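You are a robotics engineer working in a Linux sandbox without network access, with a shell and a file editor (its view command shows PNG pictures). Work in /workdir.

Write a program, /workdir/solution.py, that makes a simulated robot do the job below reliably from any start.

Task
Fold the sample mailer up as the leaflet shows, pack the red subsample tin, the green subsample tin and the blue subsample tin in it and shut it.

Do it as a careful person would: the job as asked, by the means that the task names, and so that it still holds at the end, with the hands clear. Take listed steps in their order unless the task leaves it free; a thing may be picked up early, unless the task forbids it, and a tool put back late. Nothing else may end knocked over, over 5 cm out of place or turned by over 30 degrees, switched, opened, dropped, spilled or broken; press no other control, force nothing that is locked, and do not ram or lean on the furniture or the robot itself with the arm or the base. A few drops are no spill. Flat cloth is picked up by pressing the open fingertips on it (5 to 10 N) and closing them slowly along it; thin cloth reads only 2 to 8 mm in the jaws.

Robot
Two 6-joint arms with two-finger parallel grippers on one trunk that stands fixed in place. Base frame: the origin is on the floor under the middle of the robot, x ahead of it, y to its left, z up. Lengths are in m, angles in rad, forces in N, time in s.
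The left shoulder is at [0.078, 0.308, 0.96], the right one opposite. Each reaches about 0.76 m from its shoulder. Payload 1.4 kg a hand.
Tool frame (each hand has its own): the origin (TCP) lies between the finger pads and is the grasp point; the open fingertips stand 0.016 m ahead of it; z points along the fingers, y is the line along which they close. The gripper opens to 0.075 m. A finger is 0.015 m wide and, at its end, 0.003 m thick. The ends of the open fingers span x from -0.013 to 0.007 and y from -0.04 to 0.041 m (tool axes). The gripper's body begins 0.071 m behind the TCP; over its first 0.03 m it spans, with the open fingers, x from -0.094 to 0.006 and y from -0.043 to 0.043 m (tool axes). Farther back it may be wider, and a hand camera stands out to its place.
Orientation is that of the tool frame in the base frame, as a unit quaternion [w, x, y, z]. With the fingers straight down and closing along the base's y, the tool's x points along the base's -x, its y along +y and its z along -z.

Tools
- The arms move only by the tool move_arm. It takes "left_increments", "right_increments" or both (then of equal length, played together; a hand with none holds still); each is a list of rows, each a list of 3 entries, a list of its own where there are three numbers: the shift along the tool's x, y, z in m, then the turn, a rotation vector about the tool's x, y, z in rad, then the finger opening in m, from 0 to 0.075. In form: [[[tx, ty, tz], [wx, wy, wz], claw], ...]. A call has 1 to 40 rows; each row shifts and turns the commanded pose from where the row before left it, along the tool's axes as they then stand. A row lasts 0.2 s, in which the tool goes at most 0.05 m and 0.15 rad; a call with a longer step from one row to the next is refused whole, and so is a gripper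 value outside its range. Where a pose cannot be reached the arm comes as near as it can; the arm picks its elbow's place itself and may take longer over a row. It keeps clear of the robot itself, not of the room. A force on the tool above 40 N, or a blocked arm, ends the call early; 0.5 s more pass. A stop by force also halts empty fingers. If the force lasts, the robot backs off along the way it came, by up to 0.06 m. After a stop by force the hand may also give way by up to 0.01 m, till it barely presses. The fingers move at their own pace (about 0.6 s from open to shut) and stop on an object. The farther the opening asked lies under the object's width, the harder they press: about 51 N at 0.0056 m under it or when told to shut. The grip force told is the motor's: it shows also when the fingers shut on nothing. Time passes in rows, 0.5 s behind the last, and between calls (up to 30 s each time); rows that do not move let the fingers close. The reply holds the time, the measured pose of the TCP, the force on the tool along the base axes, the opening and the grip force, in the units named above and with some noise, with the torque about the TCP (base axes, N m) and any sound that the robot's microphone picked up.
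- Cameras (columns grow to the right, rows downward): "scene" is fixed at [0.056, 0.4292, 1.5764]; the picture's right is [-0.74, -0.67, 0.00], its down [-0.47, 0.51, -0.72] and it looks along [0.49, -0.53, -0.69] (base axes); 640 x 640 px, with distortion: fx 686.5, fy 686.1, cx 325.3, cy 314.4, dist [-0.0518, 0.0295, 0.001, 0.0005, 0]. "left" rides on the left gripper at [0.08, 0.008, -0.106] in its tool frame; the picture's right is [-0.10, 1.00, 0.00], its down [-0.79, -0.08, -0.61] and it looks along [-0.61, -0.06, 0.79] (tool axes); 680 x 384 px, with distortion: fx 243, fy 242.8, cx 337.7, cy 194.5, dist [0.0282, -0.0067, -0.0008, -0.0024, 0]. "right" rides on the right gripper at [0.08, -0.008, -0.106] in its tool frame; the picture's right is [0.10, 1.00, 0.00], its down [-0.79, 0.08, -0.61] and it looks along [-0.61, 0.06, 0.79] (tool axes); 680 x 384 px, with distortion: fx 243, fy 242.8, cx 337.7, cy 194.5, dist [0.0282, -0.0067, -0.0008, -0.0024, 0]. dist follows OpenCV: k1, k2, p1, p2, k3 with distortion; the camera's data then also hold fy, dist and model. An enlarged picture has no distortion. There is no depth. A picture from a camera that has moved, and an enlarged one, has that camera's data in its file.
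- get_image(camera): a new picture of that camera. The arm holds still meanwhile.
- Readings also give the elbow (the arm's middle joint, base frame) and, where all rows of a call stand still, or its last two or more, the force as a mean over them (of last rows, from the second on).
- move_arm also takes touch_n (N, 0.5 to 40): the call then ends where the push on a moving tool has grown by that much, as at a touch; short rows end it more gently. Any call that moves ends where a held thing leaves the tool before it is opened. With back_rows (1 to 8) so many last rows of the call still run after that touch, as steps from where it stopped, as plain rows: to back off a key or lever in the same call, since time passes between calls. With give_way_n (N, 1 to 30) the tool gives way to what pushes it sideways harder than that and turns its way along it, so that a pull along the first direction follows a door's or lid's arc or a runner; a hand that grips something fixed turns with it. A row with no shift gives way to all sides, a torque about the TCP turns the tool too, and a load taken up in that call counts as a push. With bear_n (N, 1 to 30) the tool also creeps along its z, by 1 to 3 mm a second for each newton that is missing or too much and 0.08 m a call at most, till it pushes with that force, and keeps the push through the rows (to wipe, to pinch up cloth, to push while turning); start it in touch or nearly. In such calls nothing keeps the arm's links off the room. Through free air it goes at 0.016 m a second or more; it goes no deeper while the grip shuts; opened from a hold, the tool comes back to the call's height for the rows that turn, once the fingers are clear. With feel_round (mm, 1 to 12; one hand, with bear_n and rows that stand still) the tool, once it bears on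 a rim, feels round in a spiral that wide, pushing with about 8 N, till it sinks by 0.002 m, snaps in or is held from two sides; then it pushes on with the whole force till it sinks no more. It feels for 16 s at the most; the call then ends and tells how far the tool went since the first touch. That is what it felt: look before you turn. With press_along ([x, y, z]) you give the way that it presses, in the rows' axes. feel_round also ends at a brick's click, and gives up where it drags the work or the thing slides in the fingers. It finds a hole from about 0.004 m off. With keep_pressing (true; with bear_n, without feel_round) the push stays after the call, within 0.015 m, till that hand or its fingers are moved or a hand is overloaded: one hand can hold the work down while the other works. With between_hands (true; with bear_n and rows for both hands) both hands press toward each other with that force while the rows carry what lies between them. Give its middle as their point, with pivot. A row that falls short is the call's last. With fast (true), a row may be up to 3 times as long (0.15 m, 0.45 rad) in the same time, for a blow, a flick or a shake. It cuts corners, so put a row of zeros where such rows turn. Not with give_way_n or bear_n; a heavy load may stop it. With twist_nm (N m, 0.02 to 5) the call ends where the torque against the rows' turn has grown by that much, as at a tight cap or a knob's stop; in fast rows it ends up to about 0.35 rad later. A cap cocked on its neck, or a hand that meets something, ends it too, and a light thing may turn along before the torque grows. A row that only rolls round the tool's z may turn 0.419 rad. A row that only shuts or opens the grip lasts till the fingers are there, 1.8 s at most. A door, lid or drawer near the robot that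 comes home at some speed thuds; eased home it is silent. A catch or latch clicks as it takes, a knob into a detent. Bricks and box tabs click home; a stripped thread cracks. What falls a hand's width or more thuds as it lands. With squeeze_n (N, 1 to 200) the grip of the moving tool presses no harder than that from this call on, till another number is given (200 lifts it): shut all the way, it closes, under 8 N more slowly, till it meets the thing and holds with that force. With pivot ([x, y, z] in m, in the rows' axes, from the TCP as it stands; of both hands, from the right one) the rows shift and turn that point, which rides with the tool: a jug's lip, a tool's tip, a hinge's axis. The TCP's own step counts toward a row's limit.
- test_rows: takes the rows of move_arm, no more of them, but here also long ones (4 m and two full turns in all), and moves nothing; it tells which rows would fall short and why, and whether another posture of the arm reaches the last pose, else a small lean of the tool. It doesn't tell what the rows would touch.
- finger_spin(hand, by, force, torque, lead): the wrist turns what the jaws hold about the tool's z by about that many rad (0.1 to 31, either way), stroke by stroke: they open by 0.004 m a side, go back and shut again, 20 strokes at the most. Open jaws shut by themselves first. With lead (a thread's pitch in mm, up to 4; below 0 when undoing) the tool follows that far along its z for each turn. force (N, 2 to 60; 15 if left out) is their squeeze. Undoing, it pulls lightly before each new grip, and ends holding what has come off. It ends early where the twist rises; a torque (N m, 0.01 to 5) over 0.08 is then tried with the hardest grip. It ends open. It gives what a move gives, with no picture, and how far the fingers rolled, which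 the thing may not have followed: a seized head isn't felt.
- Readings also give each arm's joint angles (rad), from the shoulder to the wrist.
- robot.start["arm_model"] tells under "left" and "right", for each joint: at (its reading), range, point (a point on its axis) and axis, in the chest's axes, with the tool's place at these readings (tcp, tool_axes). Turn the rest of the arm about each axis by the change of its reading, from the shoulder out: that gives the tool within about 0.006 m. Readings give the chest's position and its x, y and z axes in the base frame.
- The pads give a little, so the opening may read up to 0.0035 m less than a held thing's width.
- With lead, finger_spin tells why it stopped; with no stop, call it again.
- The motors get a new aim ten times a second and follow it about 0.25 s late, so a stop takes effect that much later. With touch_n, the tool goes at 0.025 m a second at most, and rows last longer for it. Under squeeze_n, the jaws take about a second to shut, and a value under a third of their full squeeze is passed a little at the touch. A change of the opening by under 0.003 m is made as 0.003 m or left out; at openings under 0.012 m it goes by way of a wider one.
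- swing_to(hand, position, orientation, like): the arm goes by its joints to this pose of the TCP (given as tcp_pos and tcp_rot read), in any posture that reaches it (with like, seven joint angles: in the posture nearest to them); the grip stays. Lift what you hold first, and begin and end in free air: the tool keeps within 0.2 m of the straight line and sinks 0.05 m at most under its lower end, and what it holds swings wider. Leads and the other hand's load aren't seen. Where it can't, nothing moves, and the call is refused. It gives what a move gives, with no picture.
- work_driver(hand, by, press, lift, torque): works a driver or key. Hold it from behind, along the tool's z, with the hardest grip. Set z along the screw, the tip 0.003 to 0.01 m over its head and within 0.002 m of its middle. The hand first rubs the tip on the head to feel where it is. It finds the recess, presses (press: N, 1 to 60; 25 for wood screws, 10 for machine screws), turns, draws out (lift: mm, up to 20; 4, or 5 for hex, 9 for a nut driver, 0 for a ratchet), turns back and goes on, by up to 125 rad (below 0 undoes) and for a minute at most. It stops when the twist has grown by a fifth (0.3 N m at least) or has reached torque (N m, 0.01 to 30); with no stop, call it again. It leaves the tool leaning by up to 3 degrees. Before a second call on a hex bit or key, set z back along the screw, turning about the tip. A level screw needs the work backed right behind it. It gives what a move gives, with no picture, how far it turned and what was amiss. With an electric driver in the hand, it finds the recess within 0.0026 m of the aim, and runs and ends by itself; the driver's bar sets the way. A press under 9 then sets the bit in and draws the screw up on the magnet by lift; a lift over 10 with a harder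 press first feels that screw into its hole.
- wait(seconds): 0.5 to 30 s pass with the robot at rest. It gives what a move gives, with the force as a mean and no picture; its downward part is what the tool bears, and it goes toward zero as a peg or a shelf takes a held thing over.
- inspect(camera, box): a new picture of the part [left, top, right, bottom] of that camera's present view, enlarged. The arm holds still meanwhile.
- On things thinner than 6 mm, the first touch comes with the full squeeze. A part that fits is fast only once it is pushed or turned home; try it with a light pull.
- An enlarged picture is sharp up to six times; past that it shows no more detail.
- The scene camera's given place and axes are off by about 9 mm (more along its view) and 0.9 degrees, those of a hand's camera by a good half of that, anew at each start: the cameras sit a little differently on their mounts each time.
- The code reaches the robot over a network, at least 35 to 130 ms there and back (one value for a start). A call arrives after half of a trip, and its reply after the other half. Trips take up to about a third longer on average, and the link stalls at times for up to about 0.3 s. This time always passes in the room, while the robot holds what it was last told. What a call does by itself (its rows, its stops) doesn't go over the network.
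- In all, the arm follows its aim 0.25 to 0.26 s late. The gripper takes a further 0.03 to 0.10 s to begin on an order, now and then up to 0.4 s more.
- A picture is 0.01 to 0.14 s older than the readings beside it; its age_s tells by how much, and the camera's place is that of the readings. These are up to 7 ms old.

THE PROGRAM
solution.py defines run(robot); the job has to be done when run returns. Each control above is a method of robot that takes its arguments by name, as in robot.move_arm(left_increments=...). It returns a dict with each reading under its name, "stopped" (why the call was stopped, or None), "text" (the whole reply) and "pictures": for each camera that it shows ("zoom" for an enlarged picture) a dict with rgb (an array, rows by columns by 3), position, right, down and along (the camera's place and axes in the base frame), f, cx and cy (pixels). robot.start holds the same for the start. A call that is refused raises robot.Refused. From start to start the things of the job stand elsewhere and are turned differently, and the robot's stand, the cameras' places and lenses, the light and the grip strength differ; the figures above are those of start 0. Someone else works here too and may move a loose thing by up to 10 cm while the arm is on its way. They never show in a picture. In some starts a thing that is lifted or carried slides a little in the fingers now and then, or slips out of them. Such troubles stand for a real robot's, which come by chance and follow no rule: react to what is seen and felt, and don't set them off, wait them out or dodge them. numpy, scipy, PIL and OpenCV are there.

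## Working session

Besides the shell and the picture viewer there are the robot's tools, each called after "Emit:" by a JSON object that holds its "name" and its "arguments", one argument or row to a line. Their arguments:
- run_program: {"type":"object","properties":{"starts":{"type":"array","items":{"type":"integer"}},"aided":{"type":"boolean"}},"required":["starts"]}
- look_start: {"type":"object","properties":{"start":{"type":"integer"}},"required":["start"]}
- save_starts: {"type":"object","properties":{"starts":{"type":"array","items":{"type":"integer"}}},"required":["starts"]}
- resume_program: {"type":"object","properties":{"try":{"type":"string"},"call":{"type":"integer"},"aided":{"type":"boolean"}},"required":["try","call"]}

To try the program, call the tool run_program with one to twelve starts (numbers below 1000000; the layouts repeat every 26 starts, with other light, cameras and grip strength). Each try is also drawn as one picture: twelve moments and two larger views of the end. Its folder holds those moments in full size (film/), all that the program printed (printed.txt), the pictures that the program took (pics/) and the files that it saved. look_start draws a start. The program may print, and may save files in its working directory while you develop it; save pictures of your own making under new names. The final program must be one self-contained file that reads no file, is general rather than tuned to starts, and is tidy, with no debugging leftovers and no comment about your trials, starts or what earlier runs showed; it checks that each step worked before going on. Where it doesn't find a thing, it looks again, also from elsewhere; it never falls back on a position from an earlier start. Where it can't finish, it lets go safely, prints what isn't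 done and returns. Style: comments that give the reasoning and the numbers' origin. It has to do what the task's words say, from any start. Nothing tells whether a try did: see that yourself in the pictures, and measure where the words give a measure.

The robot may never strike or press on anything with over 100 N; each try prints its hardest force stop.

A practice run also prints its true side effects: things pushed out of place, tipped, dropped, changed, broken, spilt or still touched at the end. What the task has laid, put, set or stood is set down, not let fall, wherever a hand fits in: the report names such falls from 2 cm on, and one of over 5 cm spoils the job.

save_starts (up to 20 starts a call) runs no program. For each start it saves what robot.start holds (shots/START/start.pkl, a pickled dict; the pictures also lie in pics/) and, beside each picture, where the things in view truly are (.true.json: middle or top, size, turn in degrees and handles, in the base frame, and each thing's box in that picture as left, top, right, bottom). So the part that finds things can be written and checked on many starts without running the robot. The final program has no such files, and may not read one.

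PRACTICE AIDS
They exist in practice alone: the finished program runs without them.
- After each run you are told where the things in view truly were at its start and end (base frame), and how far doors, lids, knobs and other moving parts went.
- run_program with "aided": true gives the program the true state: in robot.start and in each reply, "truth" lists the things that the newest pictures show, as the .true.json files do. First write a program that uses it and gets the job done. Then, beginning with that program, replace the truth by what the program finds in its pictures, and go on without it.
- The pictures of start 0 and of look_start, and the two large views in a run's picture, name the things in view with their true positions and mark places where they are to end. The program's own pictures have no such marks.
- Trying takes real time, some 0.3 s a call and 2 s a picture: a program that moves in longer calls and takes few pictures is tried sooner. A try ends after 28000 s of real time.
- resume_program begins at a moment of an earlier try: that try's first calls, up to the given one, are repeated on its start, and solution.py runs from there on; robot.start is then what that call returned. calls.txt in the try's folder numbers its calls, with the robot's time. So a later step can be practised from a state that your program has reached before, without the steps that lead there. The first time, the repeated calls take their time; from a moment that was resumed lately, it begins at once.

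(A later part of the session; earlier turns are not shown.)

```bash
cd /workdir; cat src/e_hands.py
```

```text
# ---------------------------------------------------------------- folding
#
# Card springs back. Measured on this mailer, a crease that was bent to 38, 75, 108, 136 and 160
# degrees comes to rest at 13, 32, 54, 69 and 84, and some 9 degrees further if it was held there for
# five seconds. So every fold is overbent. A long crease takes up to 0.25 N m while the whole mailer
# slides under 0.2 N, so one hand always holds it down. The hands' leans and spins in the tables
# below lie midway in the corridors where they clear the card, the table and each other.

def jaw_line(axes, way):
    """The direction from the middle of the jaws to the finger that lies more to this way."""
    return axes[:, 1] * np.sign(axes[:, 1] @ way)


def fork(mailer, axes, depth, push, u, opening):
    """The aim that has the near one of two open fingers depth mm under the front wall's edge."""
    tip = mailer.on("front", u, -109.3, -1.4) + depth / 1000 * axes[:, 2]
    lowest = TABLE - 0.001 + 0.006 * abs(axes[2, 0]) + 0.0025 * abs(axes[2, 1])     # grazing the table
    tip -= axes[:, 2] * max(0, lowest - tip[2]) / -axes[2, 2]
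    return Aim(tip + jaw_line(axes, mailer.axes[:, 1]) * opening / 2, axes, opening, push)


def astride(mailer, side, point, lean_u, lean_v, opening, finger, push=(0, 0, 0)):
    """The aim that has the outer (1) or inner (-1) finger at a point of a side flap."""
    axes = mailer.hand(0, side * lean_u, lean_v)
    return Aim(point - finger * jaw_line(axes, side * mailer.axes[:, 0]) * opening / 2, axes, opening, push)


# The middles of the flat blank's outer panels (mm).
PRESS_SPOTS = [(0, -80), (0, 232)] + mirrored([(113, -78), (182, 0), (113, 78), (104, 165)])


class Folder:
    """The two hands' moves on the mailer. Each starts and ends where the hands can see it."""

    def __init__(self, robot):
        self.robot, self.rig = robot, Rig(robot)
        self.arms = self.rig.arms
        self.home = Mailer([0.40, -0.03, TABLE], -90)   # where the mailer is to stand
        self.mailer = None                              # how it was last seen
        self.edge = None                                # x of the table's front edge
        self.holder = None                              # the hand that holds it down
        self.latched = set()
        self.grey = {hand: table_tint([View(robot.start["pictures"][hand])]) for hand in HANDS}

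    # -- looking and holding

    def station(self, hand):
        """Where a hand waits: out of the way, with the whole mailer beside the fingers in its picture."""
        side, square = self.arms[hand].side, Mailer(self.home.centre, -90)
        return Aim(square.at(side * 255, -70, 185), square.hand(-side * 10, side * 10, -5), 0.02)

    def stand_back(self, *hands):
        goals = {hand: self.station(hand) for hand in hands
                 if np.linalg.norm(self.arms[hand].aim.tip - self.station(hand).tip) > 0.002}
        if goals:
            self.rig.travel(goals, hold=1)

    def see(self, hand, points=None):
        """Take a hand camera's picture. Given points, it is enlarged to frame them."""
        arm, start = self.arms[hand], self.robot.start
        if points is None:
            picture = self.robot.get_image(camera=hand)["pictures"][hand]
        else:       # the first picture tells how the camera sits on the hand, and so where the points will show
            box = Sight(arm, start["pictures"][hand], arm.pose_in(start)).view.box_round(points)
            picture = self.robot.inspect(camera=hand, box=box)["pictures"]["zoom"]
        sight = Sight(arm, picture, arm.read_pose)
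        hulls = [hull for each in self.arms.values() for hull in hand_hulls(each, each is arm)]
        sight.evidence = Evidence(sight.view, self.grey[hand], hulls)
        return sight

    def look(self, expected=(), stay=()):
        """Measure the mailer anew. The angles just worked on are sought widely about the expected ones."""
        self.stand_back(*(hand for hand in HANDS if hand != self.holder and hand not in stay))
        fit = self.measure(self.mailer.folded(dict(expected)), dict(expected))
        self.mailer = fit.mailer(fit.x)
        return self.mailer

    def measure(self, guess, expected):
        """Fit the mailer to both cameras' pictures. A right fit has over 78 percent of its edges on
        edges in the pictures, a wrong one under 62; then the mailer is sought up to 0.15 m around."""
        fixed = [f"{hand} {part}" for hand in self.latched for part in ("outer", "top", "inner", "front ear", "back ear")]
        around = [(0, 0, 0), (0, 0, 25), (0, 0, -25)] + [(80 * cos(way), 80 * sin(way), 0) for way in range(0, 360, 60)]
        for starts in (around[:1], around):
            starts, fits = [Mailer(guess.at(u, v, 0), guess.yaw + yaw, guess.angles) for u, v, yaw in starts], []
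            evidence = [self.see(hand, np.array([start.corners() for start in starts])).evidence for hand in HANDS]
            for start in starts:
                fits.append(Fit(evidence, start, expected if len(starts) == 1 else PANELS, fixed).run())
                if fits[-1].agreement() > 0.74:
                    return fits[-1]
        best = max(fits, key=lambda fit: fit.top)
        if best.agreement() < 0.6:
            raise Trouble("the mailer is not seen")
        return best

    def press_down(self, u, v, lean_u, lean_v, opening, force, expected=()):
        """Pin the flat card to the table with the left fingertips."""
        mailer, axes = self.mailer, self.mailer.hand(-90, lean_u, lean_v)
        touch = Aim(mailer.at(u, v, 2.8 + 6 * abs(axes[2, 0]) + 2.5 * abs(axes[2, 1])), axes, opening)
        if not self.holder:
            self.rig.travel({"left": touch.shifted(0.06 * UP)})
        elif np.linalg.norm(self.arms["left"].aim.tip - touch.tip) > 0.008:
            self.lift_holder(touch.shifted(0.035 * UP), step=0.01)
        else:
            return mailer
        self.rig.move({"left": touch.shifted(0.007 * UP)}, step=0.008)
        self.rig.settle("left")
        self.rig.move({"left": [touch, touch.but(push=-force * UP)]}, step=0.005)
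        self.holder = "left"
        return self.look(expected)

    def lift_holder(self, *path, step=0.02):
        hand, self.holder = self.holder, None
        eased = self.arms[hand].aim.but(push=(0, 0, 0))
        self.rig.move({hand: [eased, eased.shifted(0.007 * UP), *path]}, step=step)

    def hold_wall(self, hand, upright=88):
        """Pinch the front wall, stand it up, draw the mailer home and press the wall on the table."""
        if self.holder == hand:
            return self.mailer
        if self.holder:
            self.let_go()
        side, mailer = self.arms[hand].side, self.mailer

        def pinch(angle, opening=0.0, force=0, height=39, place=mailer):
            axes = rot(place.axes[:, 0], 90 - angle) @ place.hand(side * 90, side * 38)
            return Aim(place.folded({"front": angle}).on("front", side * 56, -51.5 - height), axes, opening, -force * UP)

        # Leaning by over 28 degrees, the hand would come close to the robot's shelf.
        angle = max(mailer.angles["front"], 62)
        astride_it = pinch(angle, 0.044).but(tip=pinch(mailer.angles["front"], height=48).tip)
        self.rig.travel({hand: astride_it.drawn_back(0.05)})
        self.rig.move({hand: astride_it.drawn_back(0.02)}, step=0.015)
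        self.rig.settle(hand)
        self.rig.move({hand: astride_it.drawn_back(-0.012)}, step=0.008)
        self.rig.settle(hand)
        self.rig.move({hand: [pinch(angle, 0.02), pinch(angle)]}, hold=4, squeeze_n=200)
        self.holder = hand
        if np.linalg.norm(mailer.centre - self.home.centre) > 0.008 or abs(mailer.yaw - self.home.yaw) > 3:
            self.rig.move({hand: pinch(angle, place=self.home)}, step=0.01, swing=0.04)
            self.mailer = mailer.placed(self.home)
        self.rig.move({hand: [pinch(to, force=force, place=self.mailer) for to, force in
                              ((angle, 4), ((angle + upright) / 2, 8), (upright, 10), (upright, 18))]}, swing=0.06)
        return self.look({"front": upright})

    def let_go(self):
        hand, self.holder = self.holder, None
        eased = self.arms[hand].aim.but(push=(0, 0, 0))
        opened = eased.but(opening=0.028)
        self.rig.move({hand: eased})
        self.rig.move({hand: opened}, hold=1)
        self.rig.move({hand: [opened.shifted(0.05 * UP),
                              opened.shifted(self.mailer.axes @ [0.12 * self.arms[hand].side, -0.03, 0.07])]})
        if self.latched:
            self.look()
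        else:       # the wall springs outward and pushes the mailer back off the outer finger
            self.mailer = Mailer(self.mailer.at(0, 18, 0), self.mailer.yaw, self.mailer.angles)
            self.look({"front": 60})

    def back_off(self):
        """After a mishap, take all load off, open the fingers and draw both hands out the way they point."""
        self.holder = None
        for hand, arm in self.arms.items():
            if np.linalg.norm(arm.tip - self.station(hand).tip) > 0.02:
                here = Aim(arm.tip, arm.axes, min(max(arm.width + 0.012, 0.025), 0.075))
                for aim in (here, here.drawn_back(0.025), here.drawn_back(0.06)):
                    try:
                        self.rig.move({hand: aim}, hold=1, squeeze_n=200)
                    except Trouble:
                        pass

    # -- the flat blank

    def slide(self, goal):
        """Press both hands on the blank and take it as far toward a pose as one stroke can.

        Fingertips grip card little better than the table does. The blank follows them by some
        85 percent, and turns only if they are far apart and each on a small panel.
        """
        mailer = self.mailer

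        def way(hand, spot, share):
            arm, aims = self.arms[hand], []
            for part in np.linspace(0, share, 6):
                tip = mailer.toward(goal, part).at(*spot, 3.5)
                lean = np.interp(np.linalg.norm((tip - arm.foot)[:2]), (0.42, 0.62), (0, 34))
                aims.append(Aim(tip, rot("x", arm.side * 10) @ arm.leaning_back(tip, lean), 0))
            return aims

        def can_go(hand, aims):
            lifted = [aim.shifted(0.04 * UP) for aim in (aims[0], aims[-1])]
            return (min(aim.tip[0] for aim in aims) > max(self.edge + 0.03, 0.29)
                    and self.arms[hand].reaches([lifted[0], *aims[::5], lifted[1]], 0.1))

        def gap(pair):
            return min(left.tip[1] - right.tip[1] for left, right in zip(*pair))

        for share in (1, 0.7, 0.5, 0.35, 0.2):
            ways = [[aims for aims in (way(hand, spot, share) for spot in PRESS_SPOTS) if can_go(hand, aims)]
                    for hand in HANDS]
            pair = max(itertools.product(*ways), key=gap, default=None)
            if pair and gap(pair) > 0.19:
                break
        else:
            raise Trouble("the blank lies out of reach")
        ways = dict(zip(HANDS, pair))
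        self.rig.travel({hand: aims[0].shifted(0.04 * UP) for hand, aims in ways.items()})
        self.rig.move({hand: [aims[0].shifted(0.008 * UP), aims[0], aims[0].but(push=-8 * UP)]
                       for hand, aims in ways.items()}, step=0.008)
        self.rig.move({hand: [aim.but(push=-8 * UP + 3 * unit(drag + 1e-9)) for aim, drag in
                              zip(aims, np.gradient([aim.tip for aim in aims], axis=0))]
                       for hand, aims in ways.items()}, step=0.012)
        self.rig.move({hand: [aims[-1], aims[-1].shifted(0.04 * UP)] for hand, aims in ways.items()})
        self.mailer = mailer.toward(goal, 0.85 * share)
        self.look()

    def pry(self, hand, heel, way, spin, span, top, late_force):
        """Stand a flat flap's edge off the table, so that a finger fits under it.

        One finger pins the card beside the crease, the other bears on the flap's cut
        edge, and the hand tips back over the first.
        """
        mailer = self.mailer
        way, upright = mailer.axes @ [*way, 0.0], mailer.hand(spin)
        toe, wide = np.sign(upright[:, 1] @ way), span + 8

        def aim(lean, force=0, z=2.8, span=span, opening=wide):
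            axes = rot(np.cross(way, UP), lean) @ upright
            tip = mailer.at(*heel, z + 2.5 * max(0, sin(lean))) + toe * span / 2000 * axes[:, 1]
            return Aim(tip, axes, opening / 1000, -force * UP)

        level = -2.3    # the outer finger stands on the table, a card's thickness lower
        self.rig.travel({hand: aim(level, z=50, span=wide)})
        self.rig.move({hand: aim(level, z=12, span=wide)})
        self.rig.settle(hand)
        self.rig.move({hand: [aim(level, span=wide), aim(level, 14, span=wide)]}, step=0.005)
        self.rig.move({hand: aim(level, 14, opening=0)}, hold=5, squeeze_n=12)
        self.rig.move({hand: [aim(20, 16, span=span - 4, opening=0),
                              aim(top, late_force, span=span - 4, opening=0)]}, swing=0.05)
        self.rig.move({hand: aim(top, late_force, span=span - 4)}, hold=3, squeeze_n=200)
        self.rig.move({hand: [aim(top, z=3, span=wide), aim(top / 2, z=30, span=wide), aim(0, z=60, span=wide)]})

    def pry_side(self, hand):
        side = self.arms[hand].side
        self.pry(hand, (side * 157, -24), (side, 0), 0, 58, 38, 11)
        self.look({f"{hand} inner": 12})

    def pry_front(self):
        self.pry("right", (35, -42), (0, -1), 90, 67, 22, 18)
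        self.look({"front": 7})

    def crack_back(self):
        """Pin the back wall and lift the base by its front wall, which leaves the back wall at 30 degrees."""
        mailer = self.press_down(-45, 85, -22, 0, 0.03, 20)
        across, back = mailer.axes[:, 0], mailer.axes[:, 1]
        axes, hinge = mailer.hand(90, 8, -25), mailer.at(0, 51.5, 1.4)

        def lift(angle, front, effort=1):
            tilted, tilt = mailer.folded({"front": front}), rot(across, -angle)
            tilted.frames["base"] = tilt @ mailer.axes, hinge + tilt @ (mailer.at(0, 0, 1.4) - hinge)
            edge = tilted.on("front", 65, -109.3)
            inward = unit(mailer.at(65, 51.5, 0) - edge)
            push = np.interp(angle, (25, 60), (2.5, 0.8)) * inward + np.interp(angle, (10, 30), (2.2, 1.2)) * np.cross(across, inward)
            return fork(tilted, axes, 16, effort * push, 65, 0.04)

        front = mailer.angles["front"]
        under = lift(0, front, 0)
        before = under.shifted(-0.012 * back)
        self.rig.travel({"right": before.shifted(0.05 * UP)})
        self.rig.move({"right": before.shifted(0.006 * UP)})
        self.rig.settle("right")
        self.rig.move({"right": [before, under, under.but(push=2.5 * back)]}, step=0.004)
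        self.rig.move({"right": [lift(0, angle) for angle in (front + 4, max(front + 5, 15), max(front + 6, 22))]}, step=0.006)
        self.rig.move({"right": [lift(angle, 22) for angle in (3, 10, 20, 30, 40, 50, 60, 72)]}, step=0.01)
        out = lift(30, front, 0)
< truncated lines 277-405 >
..., -34)), 94
        else:
            table = (45, 80, 45, -32), (70, 80, 43, -28), (110, 80, 42, -26), (138, 80, 38, -30)

        def push(angle, force=1.6, gap=0.0):
            bent, (angles, *columns) = mailer.folded({name: angle}), zip(*table)
            spin, lean_u, lean_v = (np.interp(angle, angles, column) for column in columns)
            aim = touching(bent, name, side * 122, 73.5 if wall == "back" else -73.5,
                           mailer.hand(side * spin, side * lean_u, lean_v), force)
            return aim.shifted(-gap * bent.normal(name))

        near = push(first, 0, 0.009)
        self.rig.travel({hand: near.shifted(0.07 * outward + 0.02 * UP)})
        self.rig.move({hand: [near.shifted(0.04 * outward + 0.01 * UP), near]})
        self.rig.crank(hand, push, first, top, lead=20, most=2.5)
        self.robot.wait(seconds=6)
        out = push(top - 62, 0)
        self.rig.move({hand: [push(top - 25, 0), push(top - 45, 0), out, out.shifted(0.04 * outward),
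                              out.shifted(0.08 * outward + 0.05 * UP)]}, step=0.02)
        self.look({name: 0.57 * top})

    def raise_side(self, hand):
        """Hook a finger under a side flap and stand it up; it comes to rest at 47 degrees."""
        mailer, side = self.hold_wall(OTHER[hand]), self.arms[hand].side
        outer, top, inner = (f"{hand} {part}" for part in ("outer", "top", "inner"))
        first, outward = max(mailer.angles[outer], 0), side * mailer.axes[:, 0]
        tipped = mailer.rolled(hand) - mailer.angles[outer]

        def swing(angle, effort=1):
            bent = mailer.folded({outer: angle, top: np.interp(angle - first, (0, 25), (0, 8 * effort)),
                                  inner: np.interp(angle - first, (0, 4, 25), (tipped, tipped + 10, 18 + 7 * effort))})
            push = effort * bent.frame(inner)[0] @ [-side * np.interp(angle, (8, 25), (0.8, -0.3)), 0, 1.2]
            edge = bent.on(inner, side * 213.7, -18, -1.4)
            under = edge + min(0.012, (edge[2] - TABLE - 0.003) / cos(48)) * mailer.hand(0, side * 48)[:, 2]
            on_face = astride(mailer, side, bent.on(inner, side * 197, -18, -1.4), 48,
                              np.interp(angle, (30, 80), (0, -35)), 0.044, 1, push)
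            return astride(mailer, side, under, 48, 0, 0.044, 1, push).toward(on_face, np.interp(angle, (10, 28), (0, 1)))

        under = swing(first, 0)
        before = under.shifted(0.022 * outward)
        self.rig.travel({hand: before.shifted(0.04 * UP)})
        self.rig.move({hand: before.shifted(0.005 * UP)})
        self.rig.settle(hand)
        self.rig.move({hand: [before, under]}, step=0.006)
        self.rig.crank(hand, swing, first, max(28, first + 4), lead=7, most=2)
        self.rig.crank(hand, swing, max(28, first + 4), 92, lead=14, most=2)
        self.robot.wait(seconds=3)
        self.rig.move({hand: [swing(75, 0.5), swing(58, 0), swing(42, 0), swing(42, 0).drawn_back(0.035)]}, step=0.015)
        self.look({outer: 47, top: 3, inner: 16})

    def roll_side(self, hand):
        """Roll the inner wall over the ears into the box, then lever its tab into the slot."""
        mailer, side = self.hold_wall(OTHER[hand]), self.arms[hand].side
        outer, top, inner = (f"{hand} {part}" for part in ("outer", "top", "inner"))

        def roll(total, gap=0):
            # Pushed close to its crease, the inner wall takes the other two panels along before it bends.
            def at(*values):
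                return np.interp(total, (66, 124, 156, 180, 204, 230), values)
            wall, rim = at(47, 92, 92, 91, 90, 89), at(3, 9, 36, 56, 76, 82)
            bent = mailer.folded({outer: wall, top: rim, inner: total - wall - rim})
            push = bent.frame(inner)[0] @ [side * at(0, 0.3, 1.6, 2, 2, 1.4), 0, at(0, 1.5, 3.8, 3.8, 3.6, 2.2)]
            point = bent.on(inner, side * at(170, 170, 170, 171, 173, 186), -18, -1.4 - gap) + 0.002 * UP
            return astride(mailer, side, point, at(48, 44, 28, 18, 16, 8), at(-10, -35, -31, -29, -29, -27),
                           at(0.04, 0.04, 0.04, 0.04, 0.04, 0.038), -1, push)

        self.rig.travel({hand: roll(66, 16).drawn_back(0.05)})
        self.rig.move({hand: [roll(66, 16), roll(66, 6)]}, step=0.015)
        for first, last in ((66, 124), (124, 160), (160, 204), (204, 230)):
            self.rig.crank(hand, roll, first, last, lead=24, most=3)
        if self.look({outer: 89, top: 82, inner: 59}, stay=HANDS).angles[outer] > 75:
            self.latch(hand)
        upright = astride(self.mailer, side, self.mailer.at(side * 103.6, -18, 47), 0, -27, 0.0275, 1)
        self.rig.move({hand: self.arms[hand].aim.but(opening=0.026, push=(0, 0, 0))}, hold=2, squeeze_n=200)
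        self.rig.move({hand: [upright, upright.shifted(0.035 * UP), upright.shifted(mailer.axes @ [side * 0.08, -0.02, 0.06])]}, step=0.02)
        self.look({outer: 90, top: 83, inner: 97} if hand in self.latched else {outer: 70, top: 45, inner: 45})

    def latch(self, hand):
        """Clamp the doubled side wall (85.1 to 94.6 mm from the middle, 61 high) and roll it inward till it clicks."""
        mailer, side, clicks = self.mailer, self.arms[hand].side, self.rig.clicks

        def deep(z, opening):
            return astride(mailer, side, mailer.at(side * 94.6, -18, z), 0, -27, opening, 1)

        def rolled(lean):
            depth = (14 + 9.5 * sin(lean)) / cos(lean)
            width = 9.5 * cos(lean) + depth * sin(lean)
            return astride(mailer, side, mailer.at(side * 85.1, -18, 61 - depth), -lean, -27, width / 1000, -1, -8 * UP).but(opening=0)

        self.rig.move({hand: [deep(36, 0.028), deep(35, 0.016), deep(35, 0.0095).but(opening=0)]}, step=0.002, swing=0.05, hold=3)
        self.rig.move({hand: deep(35, 0.0095).but(opening=0.013)}, hold=1)
        self.rig.move({hand: deep(47, 0.0095).but(opening=0.013)}, step=0.005)
        self.rig.settle(hand)
        self.rig.move({hand: deep(47, 0.0095).but(opening=0)}, hold=6, squeeze_n=30)
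        for lean in (14, 19, 24):
            self.rig.move({hand: rolled(lean)}, swing=0.04)
            if self.rig.clicks > clicks:
                self.latched.add(hand)
                return

    # -- the lid

    def bend_lid_back(self, hand):
        """Bend the lid backward, out of the wrists' way."""
        mailer, side = self.hold_wall(OTHER[hand]), self.arms[hand].side

        def push(angle, force=3, gap=0):
            bent = mailer.folded({"lid": -angle})
            axes = mailer.hand(side * 90, side * 32, np.interp(angle, (0, 55), (-38, -20)))
            return Aim(bent.on("lid", side * 52, 184.4, 3.9 + gap), axes, 0, -force * bent.normal("lid"))

        first = -mailer.angles["lid"]
        before = push(min(first, 0), 0, 40).shifted(0.04 * side * mailer.axes[:, 0])
        self.rig.travel({hand: before})
        self.rig.move({hand: push(first, 0, 8)})
        self.rig.crank(hand, push, first, 56, lead=18, most=2)
        self.rig.move({hand: [push(35, 0), push(10, 0), before]})
        self.look({"lid": -18})

    def crack_wing(self, hand):
        """Pinch a wing and turn it about its crease; it comes to rest at 50 degrees."""
        mailer, side, name = self.hold_wall(OTHER[hand], 90), self.arms[hand].side, f"{hand} wing"

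        def pinch(angle, lid, opening=0.0, depth=12):
            bent = mailer.folded({name: angle, "lid": lid})
            z, x = (bent.frame(name)[0] @ way for way in ([-side * cos(20), -sin(20), 0], [side * sin(20), -cos(20), 0]))
            return Aim(bent.on(name, side * (81.7 + depth), 167.4), np.c_[x, np.cross(z, x), z], opening)

        first, lid = max(mailer.angles[name], 6), max(mailer.angles["lid"], -14)
        round_it = pinch(first, lid, 0.045)
        self.rig.travel({hand: round_it.drawn_back(0.06).shifted(0.02 * UP)})
        self.rig.move({hand: [round_it.drawn_back(0.06), round_it]})
        self.rig.jaws(hand, 0.012, 2)
        self.rig.jaws(hand, 0, 4, squeeze_n=200)
        self.rig.move({hand: [pinch(angle, np.interp(angle, (first, 50), (lid, -4)))
                              for angle in np.linspace(first, 98, 7)[1:]]}, swing=0.08)
        self.robot.wait(seconds=4)
        self.rig.move({hand: [pinch(80, -4), pinch(62, -4)]})
        self.rig.jaws(hand, 0.04, 2)
        self.rig.move({hand: pinch(62, -4, 0.04).drawn_back(0.06)})
        self.rig.travel({hand: pinch(15, -10, 0.056, 75)})
        self.look({name: 52, "lid": mailer.angles["lid"]})

    def fold_wing(self, hand):
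        """Push a wing on round, then clamp it against the lid, so that it rests just inside square."""
        mailer, side, name = self.hold_wall(OTHER[hand], 90), self.arms[hand].side, f"{hand} wing"
        first, lid = mailer.angles[name], mailer.angles["lid"]
        axes = rot(mailer.axes[:, 0], -8) @ rot(UP, -side * 12) @ mailer.hand(side * 90, side * 68)
        back = jaw_line(axes, mailer.axes[:, 1])

        def push(angle, effort=1, gap=0):
            bent = mailer.folded({name: angle, "lid": lid + effort * np.interp(angle, (first, first + 15, max(90, first + 20), 120), (0, 4, 0, -4))})
            point = bent.on(name, side * np.interp(angle, (60, 120), (113.7, 117.7)), 165.4,
                            -1.4 - gap - np.interp(angle, (0, 90), (5, 0)))
            force = effort * np.interp(angle, (first, first + 25), (0.5, 2))
            return Aim(point + 0.028 * back, axes, 0.056, force * bent.normal(name))

        def clamp(depth, opening):
            corner = mailer.on("lid", side * 83, 167.4, -2)
            return Aim(corner + (axes[:, 2] * depth - back * opening / 2) / 1000, axes, opening / 1000)

        near = push(first, 0, 8)
        self.rig.travel({hand: near.drawn_back(0.045).shifted(0.02 * UP)})
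        self.rig.move({hand: [near.drawn_back(0.045), near]})
        for start, end in ((first, 95), (95, 128)):
            self.rig.crank(hand, push, start, end, lead=22, most=2.5)
        self.rig.move({hand: [clamp(36, 44), clamp(45, 36), clamp(48, 29)]}, step=0.005, hold=1)
        self.robot.wait(seconds=6)
        self.rig.move({hand: [clamp(45, 44), clamp(25, 58), clamp(-10, 62), clamp(-50, 62)]}, step=0.012)
        self.look({name: 96, "lid": lid})

    def crack_tuck(self, hand):
        """Pinch the tuck flap and turn it about its crease; it comes to rest at 50 degrees."""
        mailer, side = self.hold_wall(OTHER[hand], 90), self.arms[hand].side
        first, lid = mailer.angles["tuck"], mailer.angles["lid"]

        def pinch(angle, lid, opening=0.0, askew=0):
            axes = rot(mailer.axes[:, 0], angle + lid + askew) @ mailer.hand(side * 90, side * 50)
            return Aim(mailer.folded({"tuck": angle, "lid": lid}).on("tuck", side * 45, 231.2), axes, opening)

        askew = max(0, 6 - first - lid)     # the hand cannot lean as far back as the lid does
        round_it = pinch(first, lid, 0.056, askew)
        self.rig.travel({hand: round_it.drawn_back(0.065).shifted(0.03 * side * mailer.axes[:, 0])})
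        self.rig.move({hand: [round_it.drawn_back(0.065), round_it]})
        self.rig.move({hand: pinch(first + askew, lid, 0.012)})
        self.rig.jaws(hand, 0, 4, squeeze_n=200)
        self.rig.move({hand: [pinch(angle, min(lid, 76 - angle)) for angle in np.linspace(first + askew, 96, 7)[1:]]}, swing=0.08)
        self.robot.wait(seconds=4)
        self.rig.move({hand: [pinch(76, lid), pinch(54, lid)]})
        self.rig.jaws(hand, 0.04, 2)
        self.rig.move({hand: pinch(54, lid, 0.04).drawn_back(0.07)})
        self.look({"tuck": 50, "lid": lid})

    def shut(self):
        """Bend the tuck flap down, swing the lid over with it into the front wall, and press it home."""
        if self.holder:
            self.let_go()
        mailer = self.mailer
        across, back = mailer.axes[:, 0], mailer.axes[:, 1]

        def on_tuck(lid, tuck, lean, opening, force=0.0, gap=0, tilt=0.0):
            axes = rot(across, lean) @ mailer.hand(90, 20)
            point = mailer.folded({"lid": lid, "tuck": tuck}).on("tuck", 12, 240.2, -1.4 - gap)
            return Aim(point + jaw_line(axes, back) * opening / 2, axes, opening, -force * rot(across, tilt) @ UP)

        def bend(tuck):
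            # The lid stays about upright, so that the push goes down through it and does not shift the box.
            lid = np.interp(tuck, (first, first + 18, max(90, first + 20), 105, 125), (mailer.angles["lid"], -5, -1, 1, 4))
            return on_tuck(lid, tuck, np.interp(tuck, (first, 90), (14, 3)), 0.046, np.interp(tuck, (first, 100), (0.3, 3.8)))

        def fence(u, gap, force=0.0, z=36):
            axes = rot(UP, np.interp(u, (60, 120), (0, 15))) @ mailer.hand(0, -58)
            return Aim(mailer.at(-u, 58.9 + gap, z), axes, 0, -force * back)

        def on_lid(lid, lean, opening, force):
            axes = rot(across, lean) @ mailer.hand(90, 20)
            point = mailer.folded({"lid": lid}).on("lid", 12, 179.4, -1.4)
            return Aim(point - jaw_line(axes, back) * opening / 2, axes, opening, -force * UP)

        first = mailer.angles["tuck"]
        near = on_tuck(mailer.angles["lid"], first, 14, 0.046, gap=8)
        self.rig.travel({"right": near.shifted(0.025 * UP + 0.15 * across - 0.02 * back)})
        self.rig.move({"right": [near.shifted(0.025 * UP), near]})
        self.rig.settle("right")
        self.rig.follow("right", [bend(tuck) for tuck in (65, 80, 90, 100, 108, 116, 120) if tuck > first + 5],
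                        most=2.5, within=0.003, step=0.006)
        # Under 105 degrees the flap would land on the front wall instead of behind it.
        if self.look({"lid": 3, "tuck": 114}, stay=["right"]).angles["tuck"] < 105:
            raise Trouble("the tuck flap did not bend far enough")
        # The swing pushes the light box backward: the left hand stands behind it.
        way_in = [fence(150, 12, z=70), fence(110, 12, z=50), fence(60, 8, z=40), fence(12, 7)]
        self.rig.travel({"left": way_in[0]})
        self.rig.move({"left": way_in[1:]})
        self.rig.move({"left": [fence(12, 0), fence(12, 0, 0.8)]}, step=0.003)
        for lids in ((12, 20), (27, 34), (42, 50), (57, 62), (69,)):
            self.rig.move({"right": [on_tuck(lid, 120, max(2, lid - 30), 0.039, 4.2, tilt=0.8 * lid) for lid in lids],
                           "left": fence(12, 0, np.interp(lids[-1], (30, 60), (0.8, 2)))}, step=0.005)
        self.rig.move({"right": [on_lid(71, 25, 0.042, 2), on_lid(73, 12, 0.045, 2), on_lid(75, 5, 0.048, 2)],
                       "left": [fence(12, 0, 0.5), fence(12, 6)]}, step=0.006)
        self.rig.move({"left": way_in[-2::-1]})
        self.rig.move({"right": [on_lid(80, 5, 0.048, 3), on_lid(90, 5, 0.048, 5), on_lid(92, 5, 0.048, 8)]}, step=0.005)
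        self.robot.wait(seconds=12)
        eased = on_lid(90, 5, 0.048, 0)
        self.rig.move({"right": [eased, eased.shifted(0.01 * UP), eased.shifted(0.06 * UP)]}, step=0.01)
        self.look({"lid": 90, "tuck": 90})
```

```bash
cd /workdir; sed -n 272,410p src/e_hands.py
```

```text
        self.rig.settle("right")
        self.rig.move({"right": [before, under, under.but(push=2.5 * back)]}, step=0.004)
        self.rig.move({"right": [lift(0, angle) for angle in (front + 4, max(front + 5, 15), max(front + 6, 22))]}, step=0.006)
        self.rig.move({"right": [lift(angle, 22) for angle in (3, 10, 20, 30, 40, 50, 60, 72)]}, step=0.01)
        out = lift(30, front, 0)
        self.rig.move({"right": [lift(72, 20, 0), lift(50, 15, 0), out, out.shifted(-0.025 * back),
                                 out.shifted(0.05 * UP - 0.025 * back)]}, step=0.02)
        self.stand_back("right")
        # Bent like this, the blank would lie as well on its lid: the left hand puts the base down.
        self.press_down(-38, 24, -22, 0, 0.036, 22, {"back": 26, "front": 10})

    # -- front and back wall

    def raise_front(self):
        """Hook a finger under the front wall and swing it to 104 degrees; it comes to rest at 50."""
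        mailer = self.press_down(-38, 24, -22, 0, 0.036, 22)
        back, first, opening = mailer.axes[:, 1], mailer.angles["front"], 0.026

        def swing(angle, effort=1):
            bent = mailer.folded({"front": angle})
            room = bent.on("front", 40, -109.3)[0] - 0.235      # between the hand's camera and the robot's shelf
            axes = mailer.hand(90, np.interp(angle, (40, 90), (12, 28)), -np.interp(room, (0.04, 0.085), (20, 40)))
            push = effort * bent.frame("front")[0] @ [0, np.interp(angle, (20, 50), (1.5, 0)),
                                                      np.interp(angle, (first, first + 10, first + 40), (1.5, 3.5, 3.2))]
            at_edge = fork(bent, axes, np.interp(angle, (10, 50), (8, 10)), push, 40, opening)
            on_face = Aim(bent.on("front", 40, -99.5, -1.4) + jaw_line(axes, back) * opening / 2, axes, opening, push)
            return at_edge.toward(on_face, np.interp(angle, (40, 55), (0, 1)))

        under = swing(first, 0)
        before = under.shifted(-0.014 * back)
        self.rig.travel({"right": before.shifted(0.07 * UP)})
        self.rig.move({"right": before.shifted(0.006 * UP)})
        self.rig.settle("right")
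        self.rig.move({"right": [before, under, under.but(push=1.5 * back)]}, step=0.004)
        if self.rig.crank("right", swing, first, 50) > 40:
            self.rig.crank("right", swing, 50, 104, lead=16)
            self.rig.move({"right": [swing(angle, 0) for angle in (90, 70, 55)]}, step=0.015)
        out = swing(40, 0)
        self.rig.move({"right": [out, out.shifted(-0.015 * back), out.shifted(0.04 * UP - 0.015 * back)]}, step=0.015)
        self.look({"front": 50})

    def raise_back(self):
        """Swing the back wall over by the lid's right wing and press it flat, so that it rests upright."""
        mailer = self.press_down(-30, 0, -18, -7, 0.0, 20)
        across, back = mailer.axes[:, 0], mailer.axes[:, 1]
        angles = (30, 42, 54, 66, 78, 89, 110, 150)

        def by_wing(angle, opening=0.0, moment=0.17, down=None):
            # The wing is pinched 126 mm from the crease. Past upright the hand also keeps the mailer down.
            sweep = np.interp(angle, angles, (-5, 3, 10, 20, 32, 35, 35, 35))
            wing = np.interp(angle, angles, (28, 26, 22, 15, 5, -3, -6, -22))
            bent = mailer.folded({"back": angle, "right wing": wing})
            push = (bent.normal("back") * moment / 0.126 if down is None else
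                    -down * UP - back * (moment / 0.126 + down * cos(angle)) / sin(angle))
            axes = rot(across, angle - 90) @ rot(UP, -wing) @ mailer.hand(90, 90 - sweep)
            return Aim(bent.on("right wing", 94, 177.5), axes, opening, push)

        first = mailer.angles["back"]
        pinch = by_wing(first, 0.046, 0)
        round_it = pinch.shifted(-np.interp(first, (30, 70), (0.013, 0)) * mailer.normal("back"))
        self.rig.travel({"right": round_it.shifted(0.05 * across + 0.06 * UP)})
        self.rig.move({"right": round_it.shifted(0.05 * across)})
        self.rig.settle("right")
        self.rig.move({"right": round_it}, step=0.01)
        self.rig.move({"right": pinch.but(opening=0.02)})
        self.rig.move({"right": pinch.but(opening=0)}, squeeze_n=10, hold=4)
        self.rig.follow("right", [by_wing(angle) for angle in angles[1:6] if angle > first + 4], step=0.012, most=2)
        self.rig.move({"right": by_wing(89)}, squeeze_n=200, hold=3, leaning=True)
        self.rig.move({"right": by_wing(89, down=10)}, leaning=True)
        self.lift_holder(*(Aim(mailer.at(*place), mailer.hand(-90, *lean), 0) for place, lean in (
            ((-40, -10, 70), (-18, -10)), ((-200, -40, 90), (-18, -5)), ((-215, 40, 110), (-15, 8)))), step=0.03)
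        self.rig.move({"right": [by_wing(angle, 0, moment, down) for angle, down, moment in (
            (98, 10, 0.18), (108, 8, 0.19), (120, 6, 0.19), (140, 4.5, 0.24))]}, step=0.008, leaning=True)
        seen = self.look({"back": 135, "right wing": -15}, stay=HANDS)
        if seen.angles["back"] < 115:
            raise Trouble("the back wall did not come over")

        def on_wall(angle, force=0, gap=0):
            tip = seen.folded({"back": angle}).on("back", -45, 96.5, -1.4 - gap) + 0.003 * UP
            return Aim(tip, seen.hand(-90, -25, 3), 0, -force * (UP + back * np.interp(angle, (130, 150), (0.27, 0.05))))

        near = on_wall(134, gap=8)
        way_in = [near.shifted(0.04 * UP + 0.01 * back - 0.1 * across), near.shifted(0.02 * UP + 0.01 * back), near]
        self.rig.move({"left": way_in})
        self.rig.move({"left": [on_wall(136), on_wall(140, 7)]}, step=0.005)
        for angle, force in ((150, 13), (157, 18), (163, 22)):
            self.rig.move({"left": on_wall(angle, force), "right": by_wing(150, 0, 0.08, 1.5)}, step=0.004)
        self.robot.wait(seconds=8)
        self.rig.move({"left": [on_wall(152, 6), on_wall(140, 4)],
                       "right": [by_wing(146, 0, 0.1, 2), by_wing(138, 0, 0.15, 3)]}, step=0.006)
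        self.rig.move({"left": [on_wall(136), *way_in[::-1], Aim(seen.at(-240, 20, 110), seen.hand(-90, -20), 0)]}, step=0.02)
        self.rig.move({"right": [by_wing(angle, 0, moment, down) for angle, down, moment in (
            (134, 3, 0.16), (120, 5, 0.12), (105, 7, 0.06), (94, 7, 0), (94, 0, 0))]}, step=0.012)
        opened = by_wing(94, 0.04, 0)
        self.rig.move({"right": opened}, hold=2)
        out = opened.drawn_back(0.04)
        self.rig.move({"right": [out, out.shifted(0.06 * across - 0.03 * back)]})
        self.look({"back": 91, "right wing": 0, "left back ear": -20, "right back ear": -20})

    def poke_back(self, hand):
        """Nudge the back wall, which rests anywhere in a band of ten degrees, to just short of upright.

        Further out, its ear would stand in the inner wall's way; further in, the lid's wing would.
        """
        side = self.arms[hand].side

        def behind(angle, force=0.0, gap=0):
            bent = mailer.folded({"back": angle})
            axes = rot(mailer.axes[:, 0], angle - 90) @ mailer.hand(side * 90, side * 58)
            return Aim(bent.on("lid", side * 72, 163.5, 18.6 - gap), axes, 0.04, force * bent.normal("back"))

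        for goal in (85, 88, 91):
            mailer = self.hold_wall(OTHER[hand])
            near = behind(mailer.angles["back"], gap=15)
            self.rig.travel({hand: near.drawn_back(0.085)})
            self.rig.move({hand: near})
            self.rig.move({hand: behind(goal, 0.6)}, step=0.006)
            self.rig.move({hand: behind(80, gap=6)}, step=0.008)
            self.rig.move({hand: behind(80, gap=6).drawn_back(0.085)})
            if self.look({"back": 85}).angles["back"] >= 81:
                return

    # -- ears and sides

    def fold_ear(self, hand, wall):
        """Push an ear round with shut fingers and hold it there."""
        mailer, side = self.hold_wall(OTHER[hand]), self.arms[hand].side
        name, outward = f"{hand} {wall} ear", side * mailer.axes[:, 0]
        first, top = mailer.angles[name], 138
        # Rows: the ear's angle, the hand's spin, its lean outward and its lean to the back.
        if wall == "front":
            table = (90, 75, 45, -10), (120, 90, 42, 0)
        elif first < 38:    # a back ear that points back has to be fetched from behind first
            table, top = ((-12, -30, 42, -14), (10, -30, 44, -28), (50, -30, 44, -30), (70, -30, 46, -36), (92, -30, 50, -34)), 94
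        else:
            table = (45, 80, 45, -32), (70, 80, 43, -28), (110, 80, 42, -26), (138, 80, 38, -30)

        def push(angle, force=1.6, gap=0.0):
            bent, (angles, *columns) = mailer.folded({name: angle}), zip(*table)
```

```bash
cd /workdir; cat src/f_job.py
```

```text
# ---------------------------------------------------------------- the job

TIN_RADIUS = 0.021
SLOTS = (-45, 0, 45)        # where the tins stand along the box (mm)


def in_work_room(home, point):
    """Whether a tin at this point would be in the way of the flat blank or of a hand working low beside it."""
    u, v, _ = home.flat("base", point)
    return abs(u) < 175 and v < 295 or abs(u) < 205 and v < 230 or abs(u) < 335 and v < 125


class Job(Folder):
    def __init__(self, robot):
        super().__init__(robot)
        self.flat_home = None   # where the blank is to lie
        self.tins = {}          # colour: where it stands
        self.batches = []       # calibration pictures
        self.tuned = False
        self.overview = None    # the first pictures of the table, and how the blank lay in them
        self.tins_at_first = []

    # -- finding things

    def outlook(self, lean):
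        """Take both hands high over their sides of the table, the cameras leaning forward."""
        self.rig.travel({hand: Aim([0.36 + lean / 500, -0.3 * arm.side, TABLE + 0.2], rot("y", -lean) @ DOWN, 0.075)
                         for hand, arm in self.arms.items()}, hold=1)

    def viewpoints(self):
        """Go through the places from which the hands see the table, one at each turn."""
        for go in (lambda: self.stand_back(*HANDS), lambda: self.outlook(0), lambda: self.outlook(25)):
            go()
            yield

    def survey(self):
        """Find the blank, calibrate the arms roughly against it, and choose where to fold it."""
        sights = [self.see(hand) for hand in HANDS]
        for _ in self.viewpoints():
            sights += [self.see(hand) for hand in HANDS]
            self.mailer = find_flat([sight.evidence for sight in sights], self.home, 0.3, 180)
            if self.mailer:
                break
        else:
            raise Trouble("the flat mailer is not seen")
        self.calibrate(4)
        for sight in sights:
            sight.update()
        self.overview = [sight.evidence for sight in sights + self.batches[-1]["sights"]], self.mailer
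        self.find_tins()
        self.tins_at_first = list(self.tins.values())
        self.edge = front_edge(self.overview[0])
        # The arms work best on a mailer 0.42 m out, but its base has to lie on the table.
        self.home = Mailer([max(0.42, self.edge + 0.058), -0.03, TABLE], -96 if self.edge < 0.36 else -92)
        # While it is flat, it may have to stay nearer, for the leaflet. And a finger that closes on
        # the front wall's edge must not catch the table's edge just before it.
        for nearer in (0, -10, 10, 20, 30, 40, 45):
            self.flat_home = Mailer(self.home.centre - [nearer / 1000, 0, 0], self.home.yaw)
            if (not -0.008 < self.flat_home.at(35, -109.3, 0)[0] - self.edge < 0.022
                    and all(self.bare(self.flat_home.at(u, v, 0), 0.018) for u, v in ((-62, 250), (0, 254), (62, 250)))):
                break

    def bare(self, spot, radius):
        """Whether the table is free here of all but the blank and the tins."""
        evidence, blank = self.overview

        def covered(points):
            flat = blank.flat("base", points)
            return np.any([within(outline, flat, -9) for *_, outline in PANELS.values()]
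                          + [np.linalg.norm(points - tin, axis=-1) < 0.045 for tin in self.tins_at_first], 0)

        return is_bare(evidence, spot, radius, covered)

    def calibrate(self, count):
        """Calibrate both arms from pictures of the flat blank, so many for each hand."""
        blank, batch = self.mailer, dict(centre=self.mailer.centre, yaw=self.mailer.yaw, sights=[])

        def take(hand):
            sight = self.see(hand)
            seen = measure_against_blank(sight, blank, find_flat([sight.evidence], blank, 0.1, 15) or blank)
            batch["sights"] += [sight] * (seen is not None)
            return seen

        def from_stations():
            self.rig.travel({hand: self.station(hand) for hand in HANDS}, hold=4)     # a picture is older than its readings
            return [take(hand) for hand in HANDS]

        before = from_stations()
        for hand, arm in self.arms.items():
            taken = [sight.q for past in self.batches for sight in past["sights"] if sight.arm is arm]
            self.rig.travel({OTHER[hand]: Aim([0.32, 0.36 * arm.side, 0.92], DOWN, 0.0)})
            for aim in calibration_aims(arm, blank.at(*MIDDLE), count, taken, 0.06):
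                self.rig.travel({hand: aim}, hold=4)
                take(hand)
        moved = [np.linalg.norm(a - b) for a, b in zip(before, from_stations()) if a is not None and b is not None]
        if min(moved, default=1) > 0.005 or any(sum(sight.arm is arm for sight in batch["sights"]) < count
                                                for arm in self.arms.values()):
            raise Trouble("the blank did not lie still to be measured")
        self.batches.append(batch)
        calibrate(self.arms, self.batches)
        for batch in self.batches:      # a sound picture misses by 2 of its spreads at most
            batch["sights"] = [sight for sight in batch["sights"] if sight.miss < 5]
        calibrate(self.arms, self.batches)
        self.mailer = Mailer(batch["centre"], batch["yaw"])
        self.grey = {hand: table_tint([sight.view for sight in batch["sights"] if sight.arm.hand == hand]) for hand in HANDS}

    def tune(self):
        self.calibrate(6)
        self.tuned = True
        self.find_tins()

    def tin_at(self, colour, hand, guess):
        """Where a tin stands, if an enlarged picture shows it near the guess. A true ring scores 0.8 and more."""
        point, plain = tin_near(self.see(hand, round_tin(guess)).evidence, colour, guess)
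        return point if plain > 0.62 else None

    def find_tins(self, colours=COLOURS):
        """Try every patch of a tin's colour, those seen from nearest first."""
        missing = list(colours)
        for _ in self.viewpoints():
            sights = [self.see(hand) for hand in HANDS]
            for colour in list(missing):
                guesses = [(sight, guess) for sight in sights for guess in tin_guesses(sight.evidence, colour)[:3]]
                for sight, guess in sorted(guesses, key=lambda pair: np.linalg.norm(pair[0].view.place - pair[1])):
                    point = self.tin_at(colour, sight.arm.hand, guess)
                    if point is not None:
                        self.tins[colour] = point
                        missing.remove(colour)
                        break
            if not missing:
                return
        raise Trouble(f"the {missing[0]} tin is not seen")

    # -- setting out

    def way_home(self):
        """The poses through which the blank is slid. A long turn is made near the table's edge, clear of the leaflet."""
        if abs(wrap(self.flat_home.yaw - self.mailer.yaw)) < 25:
            return [self.flat_home]
        middle = np.r_[self.edge + 0.15, self.flat_home.at(*MIDDLE)[1:]]
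        ends = [Mailer(middle - rot("z", yaw) @ MIDDLE / 1000, yaw) for yaw in (self.mailer.yaw, self.flat_home.yaw)]
        return ends[int(np.linalg.norm(self.mailer.at(*MIDDLE) - middle) < 0.03):] + [self.flat_home]

    def at_home(self):
        u, v, _ = self.flat_home.flat("base", self.mailer.centre)
        return abs(u) < 15 and abs(v) < 7 and abs(wrap(self.mailer.yaw - self.flat_home.yaw)) < 2.5

    def slide_home(self):
        for _ in range(4):
            if not self.at_home():
                self.slide(self.way_home()[0])

    def in_the_way(self, point):
        poses = [self.mailer] + self.way_home()
        swept = np.concatenate([a.toward(b, share).corners() for a, b in zip(poses, poses[1:])
                                for share in np.linspace(0, 1, 12)])
        hull = cv2.convexHull((swept[:, :2] * 1000).astype(np.float32))
        return in_work_room(self.home, point) or cv2.pointPolygonTest(hull, tuple(point[:2] * 1000), True) > -36

    # -- tins

    def hand_for(self, point):
        return "left" if point[1] > self.home.centre[1] else "right"

    def tin_grip(self, hand, point, least=6):
        """The aim that grips a tin, leaning toward the shoulder no more than the reach asks for, and that lean."""
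        arm = self.arms[hand]
        for lean in range(least, 47, 4):    # at more than 46 degrees the camera would meet the table
            axes = arm.leaning_back(point, lean)
            grip = Aim(np.r_[point[:2], TABLE + 0.01] + 0.003 * axes[:, 2], axes, 0.072)
            if arm.reaches([grip.shifted(0.04 * UP), grip]):
                return grip, lean
        return None, 90

    def draw_in(self, colour, hand):
        """Drag a tin that stands too far to be gripped, with the shut fingertips on its lid and the camera aside."""
        arm, point = self.arms[hand], self.tins[colour]
        inward = (arm.foot - point) * [1, 1, 0]
        way = inward * (1 - 0.635 / np.linalg.norm(inward))
        for lean, short in ((46, 0), (52, 0), (58, 0), (58, 0.006), (64, 0.006), (64, 0.012), (70, 0.014)):
            touch = Aim(point + short * unit(inward) + (TIN_TOP + 0.002) * UP,
                        arm.leaning_back(point, lean) @ rot("z", -arm.side * 90), 0)
            above = touch.shifted(0.025 * UP + 0.02 * unit(inward))
            if arm.reaches([above, touch], 0.045):
                break
        else:
            raise Trouble(f"the {colour} tin stands out of reach")
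        self.rig.travel({hand: above.shifted(0.03 * UP + way)})
        self.rig.move({hand: [above, touch.shifted(0.006 * UP)]})
        self.rig.settle(hand)
        self.rig.move({hand: [touch, touch.but(push=-5 * UP), touch.shifted(way).but(push=-5 * UP + 3 * unit(way))]}, step=0.008)
        self.rig.move({hand: [touch.shifted(way), touch.shifted(way + 0.04 * UP)]})
        self.find_tins([colour])

    def pick_tin(self, colour, least_lean=6):
        """Grip a tin. It may have been moved, so the hand looks again from just above it."""
        for _ in range(6):
            point = self.tins[colour]
            hand = self.hand_for(point)
            arm, (grip, lean) = self.arms[hand], self.tin_grip(hand, point, least_lean)
            self.stand_back(OTHER[hand])
            if grip is None:
                self.draw_in(colour, hand)
                continue
            self.rig.travel({hand: grip.shifted(0.04 * UP)})
            self.rig.settle(hand)
            seen = self.tin_at(colour, hand, point)
            if seen is None:
                self.find_tins([colour])
                continue
            self.tins[colour] = seen
            if np.linalg.norm(seen - point) < 0.012:
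                break
        else:
            raise Trouble(f"the {colour} tin does not stay where it was seen")
        grip = grip.shifted(self.tins[colour] - point)
        self.rig.move({hand: [grip.shifted(0.025 * UP), grip]}, step=0.015)
        self.rig.settle(hand)
        self.rig.jaws(hand, 0.046, 1)
        self.rig.jaws(hand, 0, 4, squeeze_n=30)
        if not 0.036 < arm.width < 0.045:
            raise Trouble(f"the {colour} tin is not in the fingers")
        return hand, grip.but(opening=0), lean

    def spare_spot(self, colour):
        """The nearest bare spot of the table that is out of the way and in easy reach."""
        point = self.tins[colour]
        hand = self.hand_for(point)
        spots = [np.array([x, y, TABLE]) for x in np.arange(self.edge + 0.06, 0.66, 0.02)
                 for y in np.arange(-0.52, 0.37, 0.02)]
        for spot in sorted(spots, key=lambda spot: np.linalg.norm(spot - point)):
            if (self.hand_for(spot) == hand and np.linalg.norm((spot - self.arms[hand].foot)[:2]) < 0.56
                    and all(np.linalg.norm(spot - tin) > 0.085 for other, tin in self.tins.items() if other != colour)
                    and not any(self.in_the_way(spot + [dx, dy, 0]) for dx in (-0.01, 0.01) for dy in (-0.01, 0.01))
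                    and self.bare(spot, 0.045)):
                return spot
        raise Trouble(f"there is no room to put the {colour} tin aside")

    def well_placed(self, colour):
        point = self.tins[colour]
        return not self.in_the_way(point) and self.tin_grip(self.hand_for(point), point)[1] <= 26

    def put_aside(self, colour):
        spot = self.spare_spot(colour)
        hand, grip, lean = self.pick_tin(colour, self.tin_grip(self.hand_for(spot), spot)[1])
        down = Aim(grip.tip + spot - self.tins[colour], self.arms[hand].leaning_back(spot, lean), 0)
        self.rig.move({hand: [grip.shifted(0.028 * UP), down.shifted(0.028 * UP)]})
        self.rig.move({hand: [down.shifted(0.008 * UP), down]}, step=0.005)
        self.rig.jaws(hand, 0.06, 2, squeeze_n=200)
        self.rig.move({hand: down.but(opening=0.065).shifted(0.045 * UP)})
        self.tins[colour] = spot
        self.find_tins([colour])

    def packed(self, colour):
        u, v, _ = self.mailer.flat("base", self.tins[colour])
        return abs(u) < 70 and abs(v) < 36

    def pack(self, colour):
        """Set a tin down in the box, in the free slot farthest from the hand."""
        if self.holder:
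            self.let_go()
        point = self.tins[colour]
        if self.tin_grip(self.hand_for(point), point)[1] > 26:
            self.put_aside(colour)
        hand, grip, lean = self.pick_tin(colour)
        mailer, side = self.look(stay=[hand]), self.arms[hand].side
        inside = [mailer.flat("base", self.tins[other])[0] for other in self.tins if self.packed(other)]
        slot = max(SLOTS[::-side], key=lambda u: min([abs(u - other) for other in inside] + [43]))
        axes = mailer.hand(side * 90, side * lean)

        def over(u, v, z, opening=0.0):
            return Aim(mailer.at(u, v, z + 10) + 0.003 * axes[:, 2], axes, opening)

        # Round the lid's wing before the hand turns, and low for as long as can be, lest the tin slip out.
        u, v, _ = mailer.flat("base", grip.tip)
        way = [mailer.at(side * max(side * u, 225), v, 42), mailer.at(side * 225, -30, 42)]
        self.rig.move({hand: [grip.shifted(0.032 * UP), *(Aim(tip, self.arms[hand].leaning_back(tip, lean), 0) for tip in way),
                              over(side * 190, -25, 45), over(side * 150, -20, 80), over(slot, -10, 74)]})
        self.rig.move({hand: over(slot, -4, 45)})
        self.rig.settle(hand)
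        self.rig.move({hand: [over(slot, 0, 12), over(slot, 0, 3.5)]}, step=0.012)
        self.rig.jaws(hand, 0.047, 2, squeeze_n=200)
        self.rig.move({hand: [over(slot, 0, 30, 0.047), over(slot, -10, 74, 0.047), over(side * 190, -25, 95, 0.05)]})
        self.tins[colour] = mailer.at(slot, 0, 0)
        self.look()
        self.find_tins([colour])

    # -- the whole job

    def stages(self):
        """Per stage its steps: what is to be done, whether it is, and the move that does it."""
        def past(name, degrees):
            return lambda: self.mailer.angles[name] >= degrees

        def step(what, done, move, *arguments):
            return what, done, lambda: move(*arguments)

        def tipped(hand):
            return lambda: self.mailer.rolled(hand) >= 7

        def side_steps(hand):
            def rolled():
                return hand in self.latched
            return [step(f"raise the {hand} side wall", lambda: rolled() or past(f"{hand} outer", 38)(), self.raise_side, hand),
                    step("stand the back wall up", lambda: self.latched or past("back", 81)(), self.poke_back, hand),
                    step(f"roll the {hand} inner wall down till it clicks", rolled, self.roll_side, hand)]

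        def wing_steps(hand):
            return [step(f"crease the {hand} wing", past(f"{hand} wing", 40), self.crack_wing, hand),
                    step(f"fold the {hand} wing in", past(f"{hand} wing", 91), self.fold_wing, hand)]

        def ear_steps(hand):
            return [step(f"fold the {hand} {wall} ear in", past(f"{hand} {wall} ear", 68), self.fold_ear, hand, wall)
                    for wall in ("back", "front")]

        def aside_steps():
            return [step(f"put the {colour} tin aside", lambda colour=colour: self.well_placed(colour), self.put_aside, colour)
                    for colour in COLOURS]

        return [
            [step("find the mailer and the tins", lambda: self.edge is not None, self.survey)],
            aside_steps() + [step("slide the blank within reach", self.at_home, self.slide_home),
                             step("calibrate the arms", lambda: self.tuned, self.tune)],
            [step(f"crease the {hand} side flap", tipped(hand), self.pry_side, hand) for hand in HANDS],
            [step("crease the front wall", past("front", 4), self.pry_front),
             step("crease the back wall", past("back", 20), self.crack_back),
             step("raise the front wall", past("front", 40), self.raise_front),
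             step("raise the back wall", past("back", 78), self.raise_back)],
            ear_steps("right"), ear_steps("left"), side_steps("left"), side_steps("right"),
            [step("open the lid wide", lambda: self.mailer.angles["lid"] < -10, self.bend_lid_back, "right")],
            [step(f"pack the {colour} tin", lambda colour=colour: self.packed(colour), self.pack, colour)
             for colour in COLOURS],
            wing_steps("right"), wing_steps("left"),
            [step("fold the tuck flap", past("tuck", 40), self.crack_tuck, "left"),
             step("shut the lid", past("lid", 85), self.shut)]]

    def work_through(self, steps):
        """Do the first step that is not done, and look again, till all are done."""
        tries = {}
        while True:
            what, _, move = next((step for step in steps if not step[1]()), (None,) * 3)
            if what is None:
                return
            tries[what] = tries.get(what, 0) + 1
            if tries[what] > 4:
                raise Trouble(f"cannot {what}")
            self.attempt(what, move)

    def attempt(self, what, move):
        try:
            move()
        except Trouble:
            self.recover()

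    def recover(self):
        self.back_off()
        if self.edge is not None:
            self.look()
```

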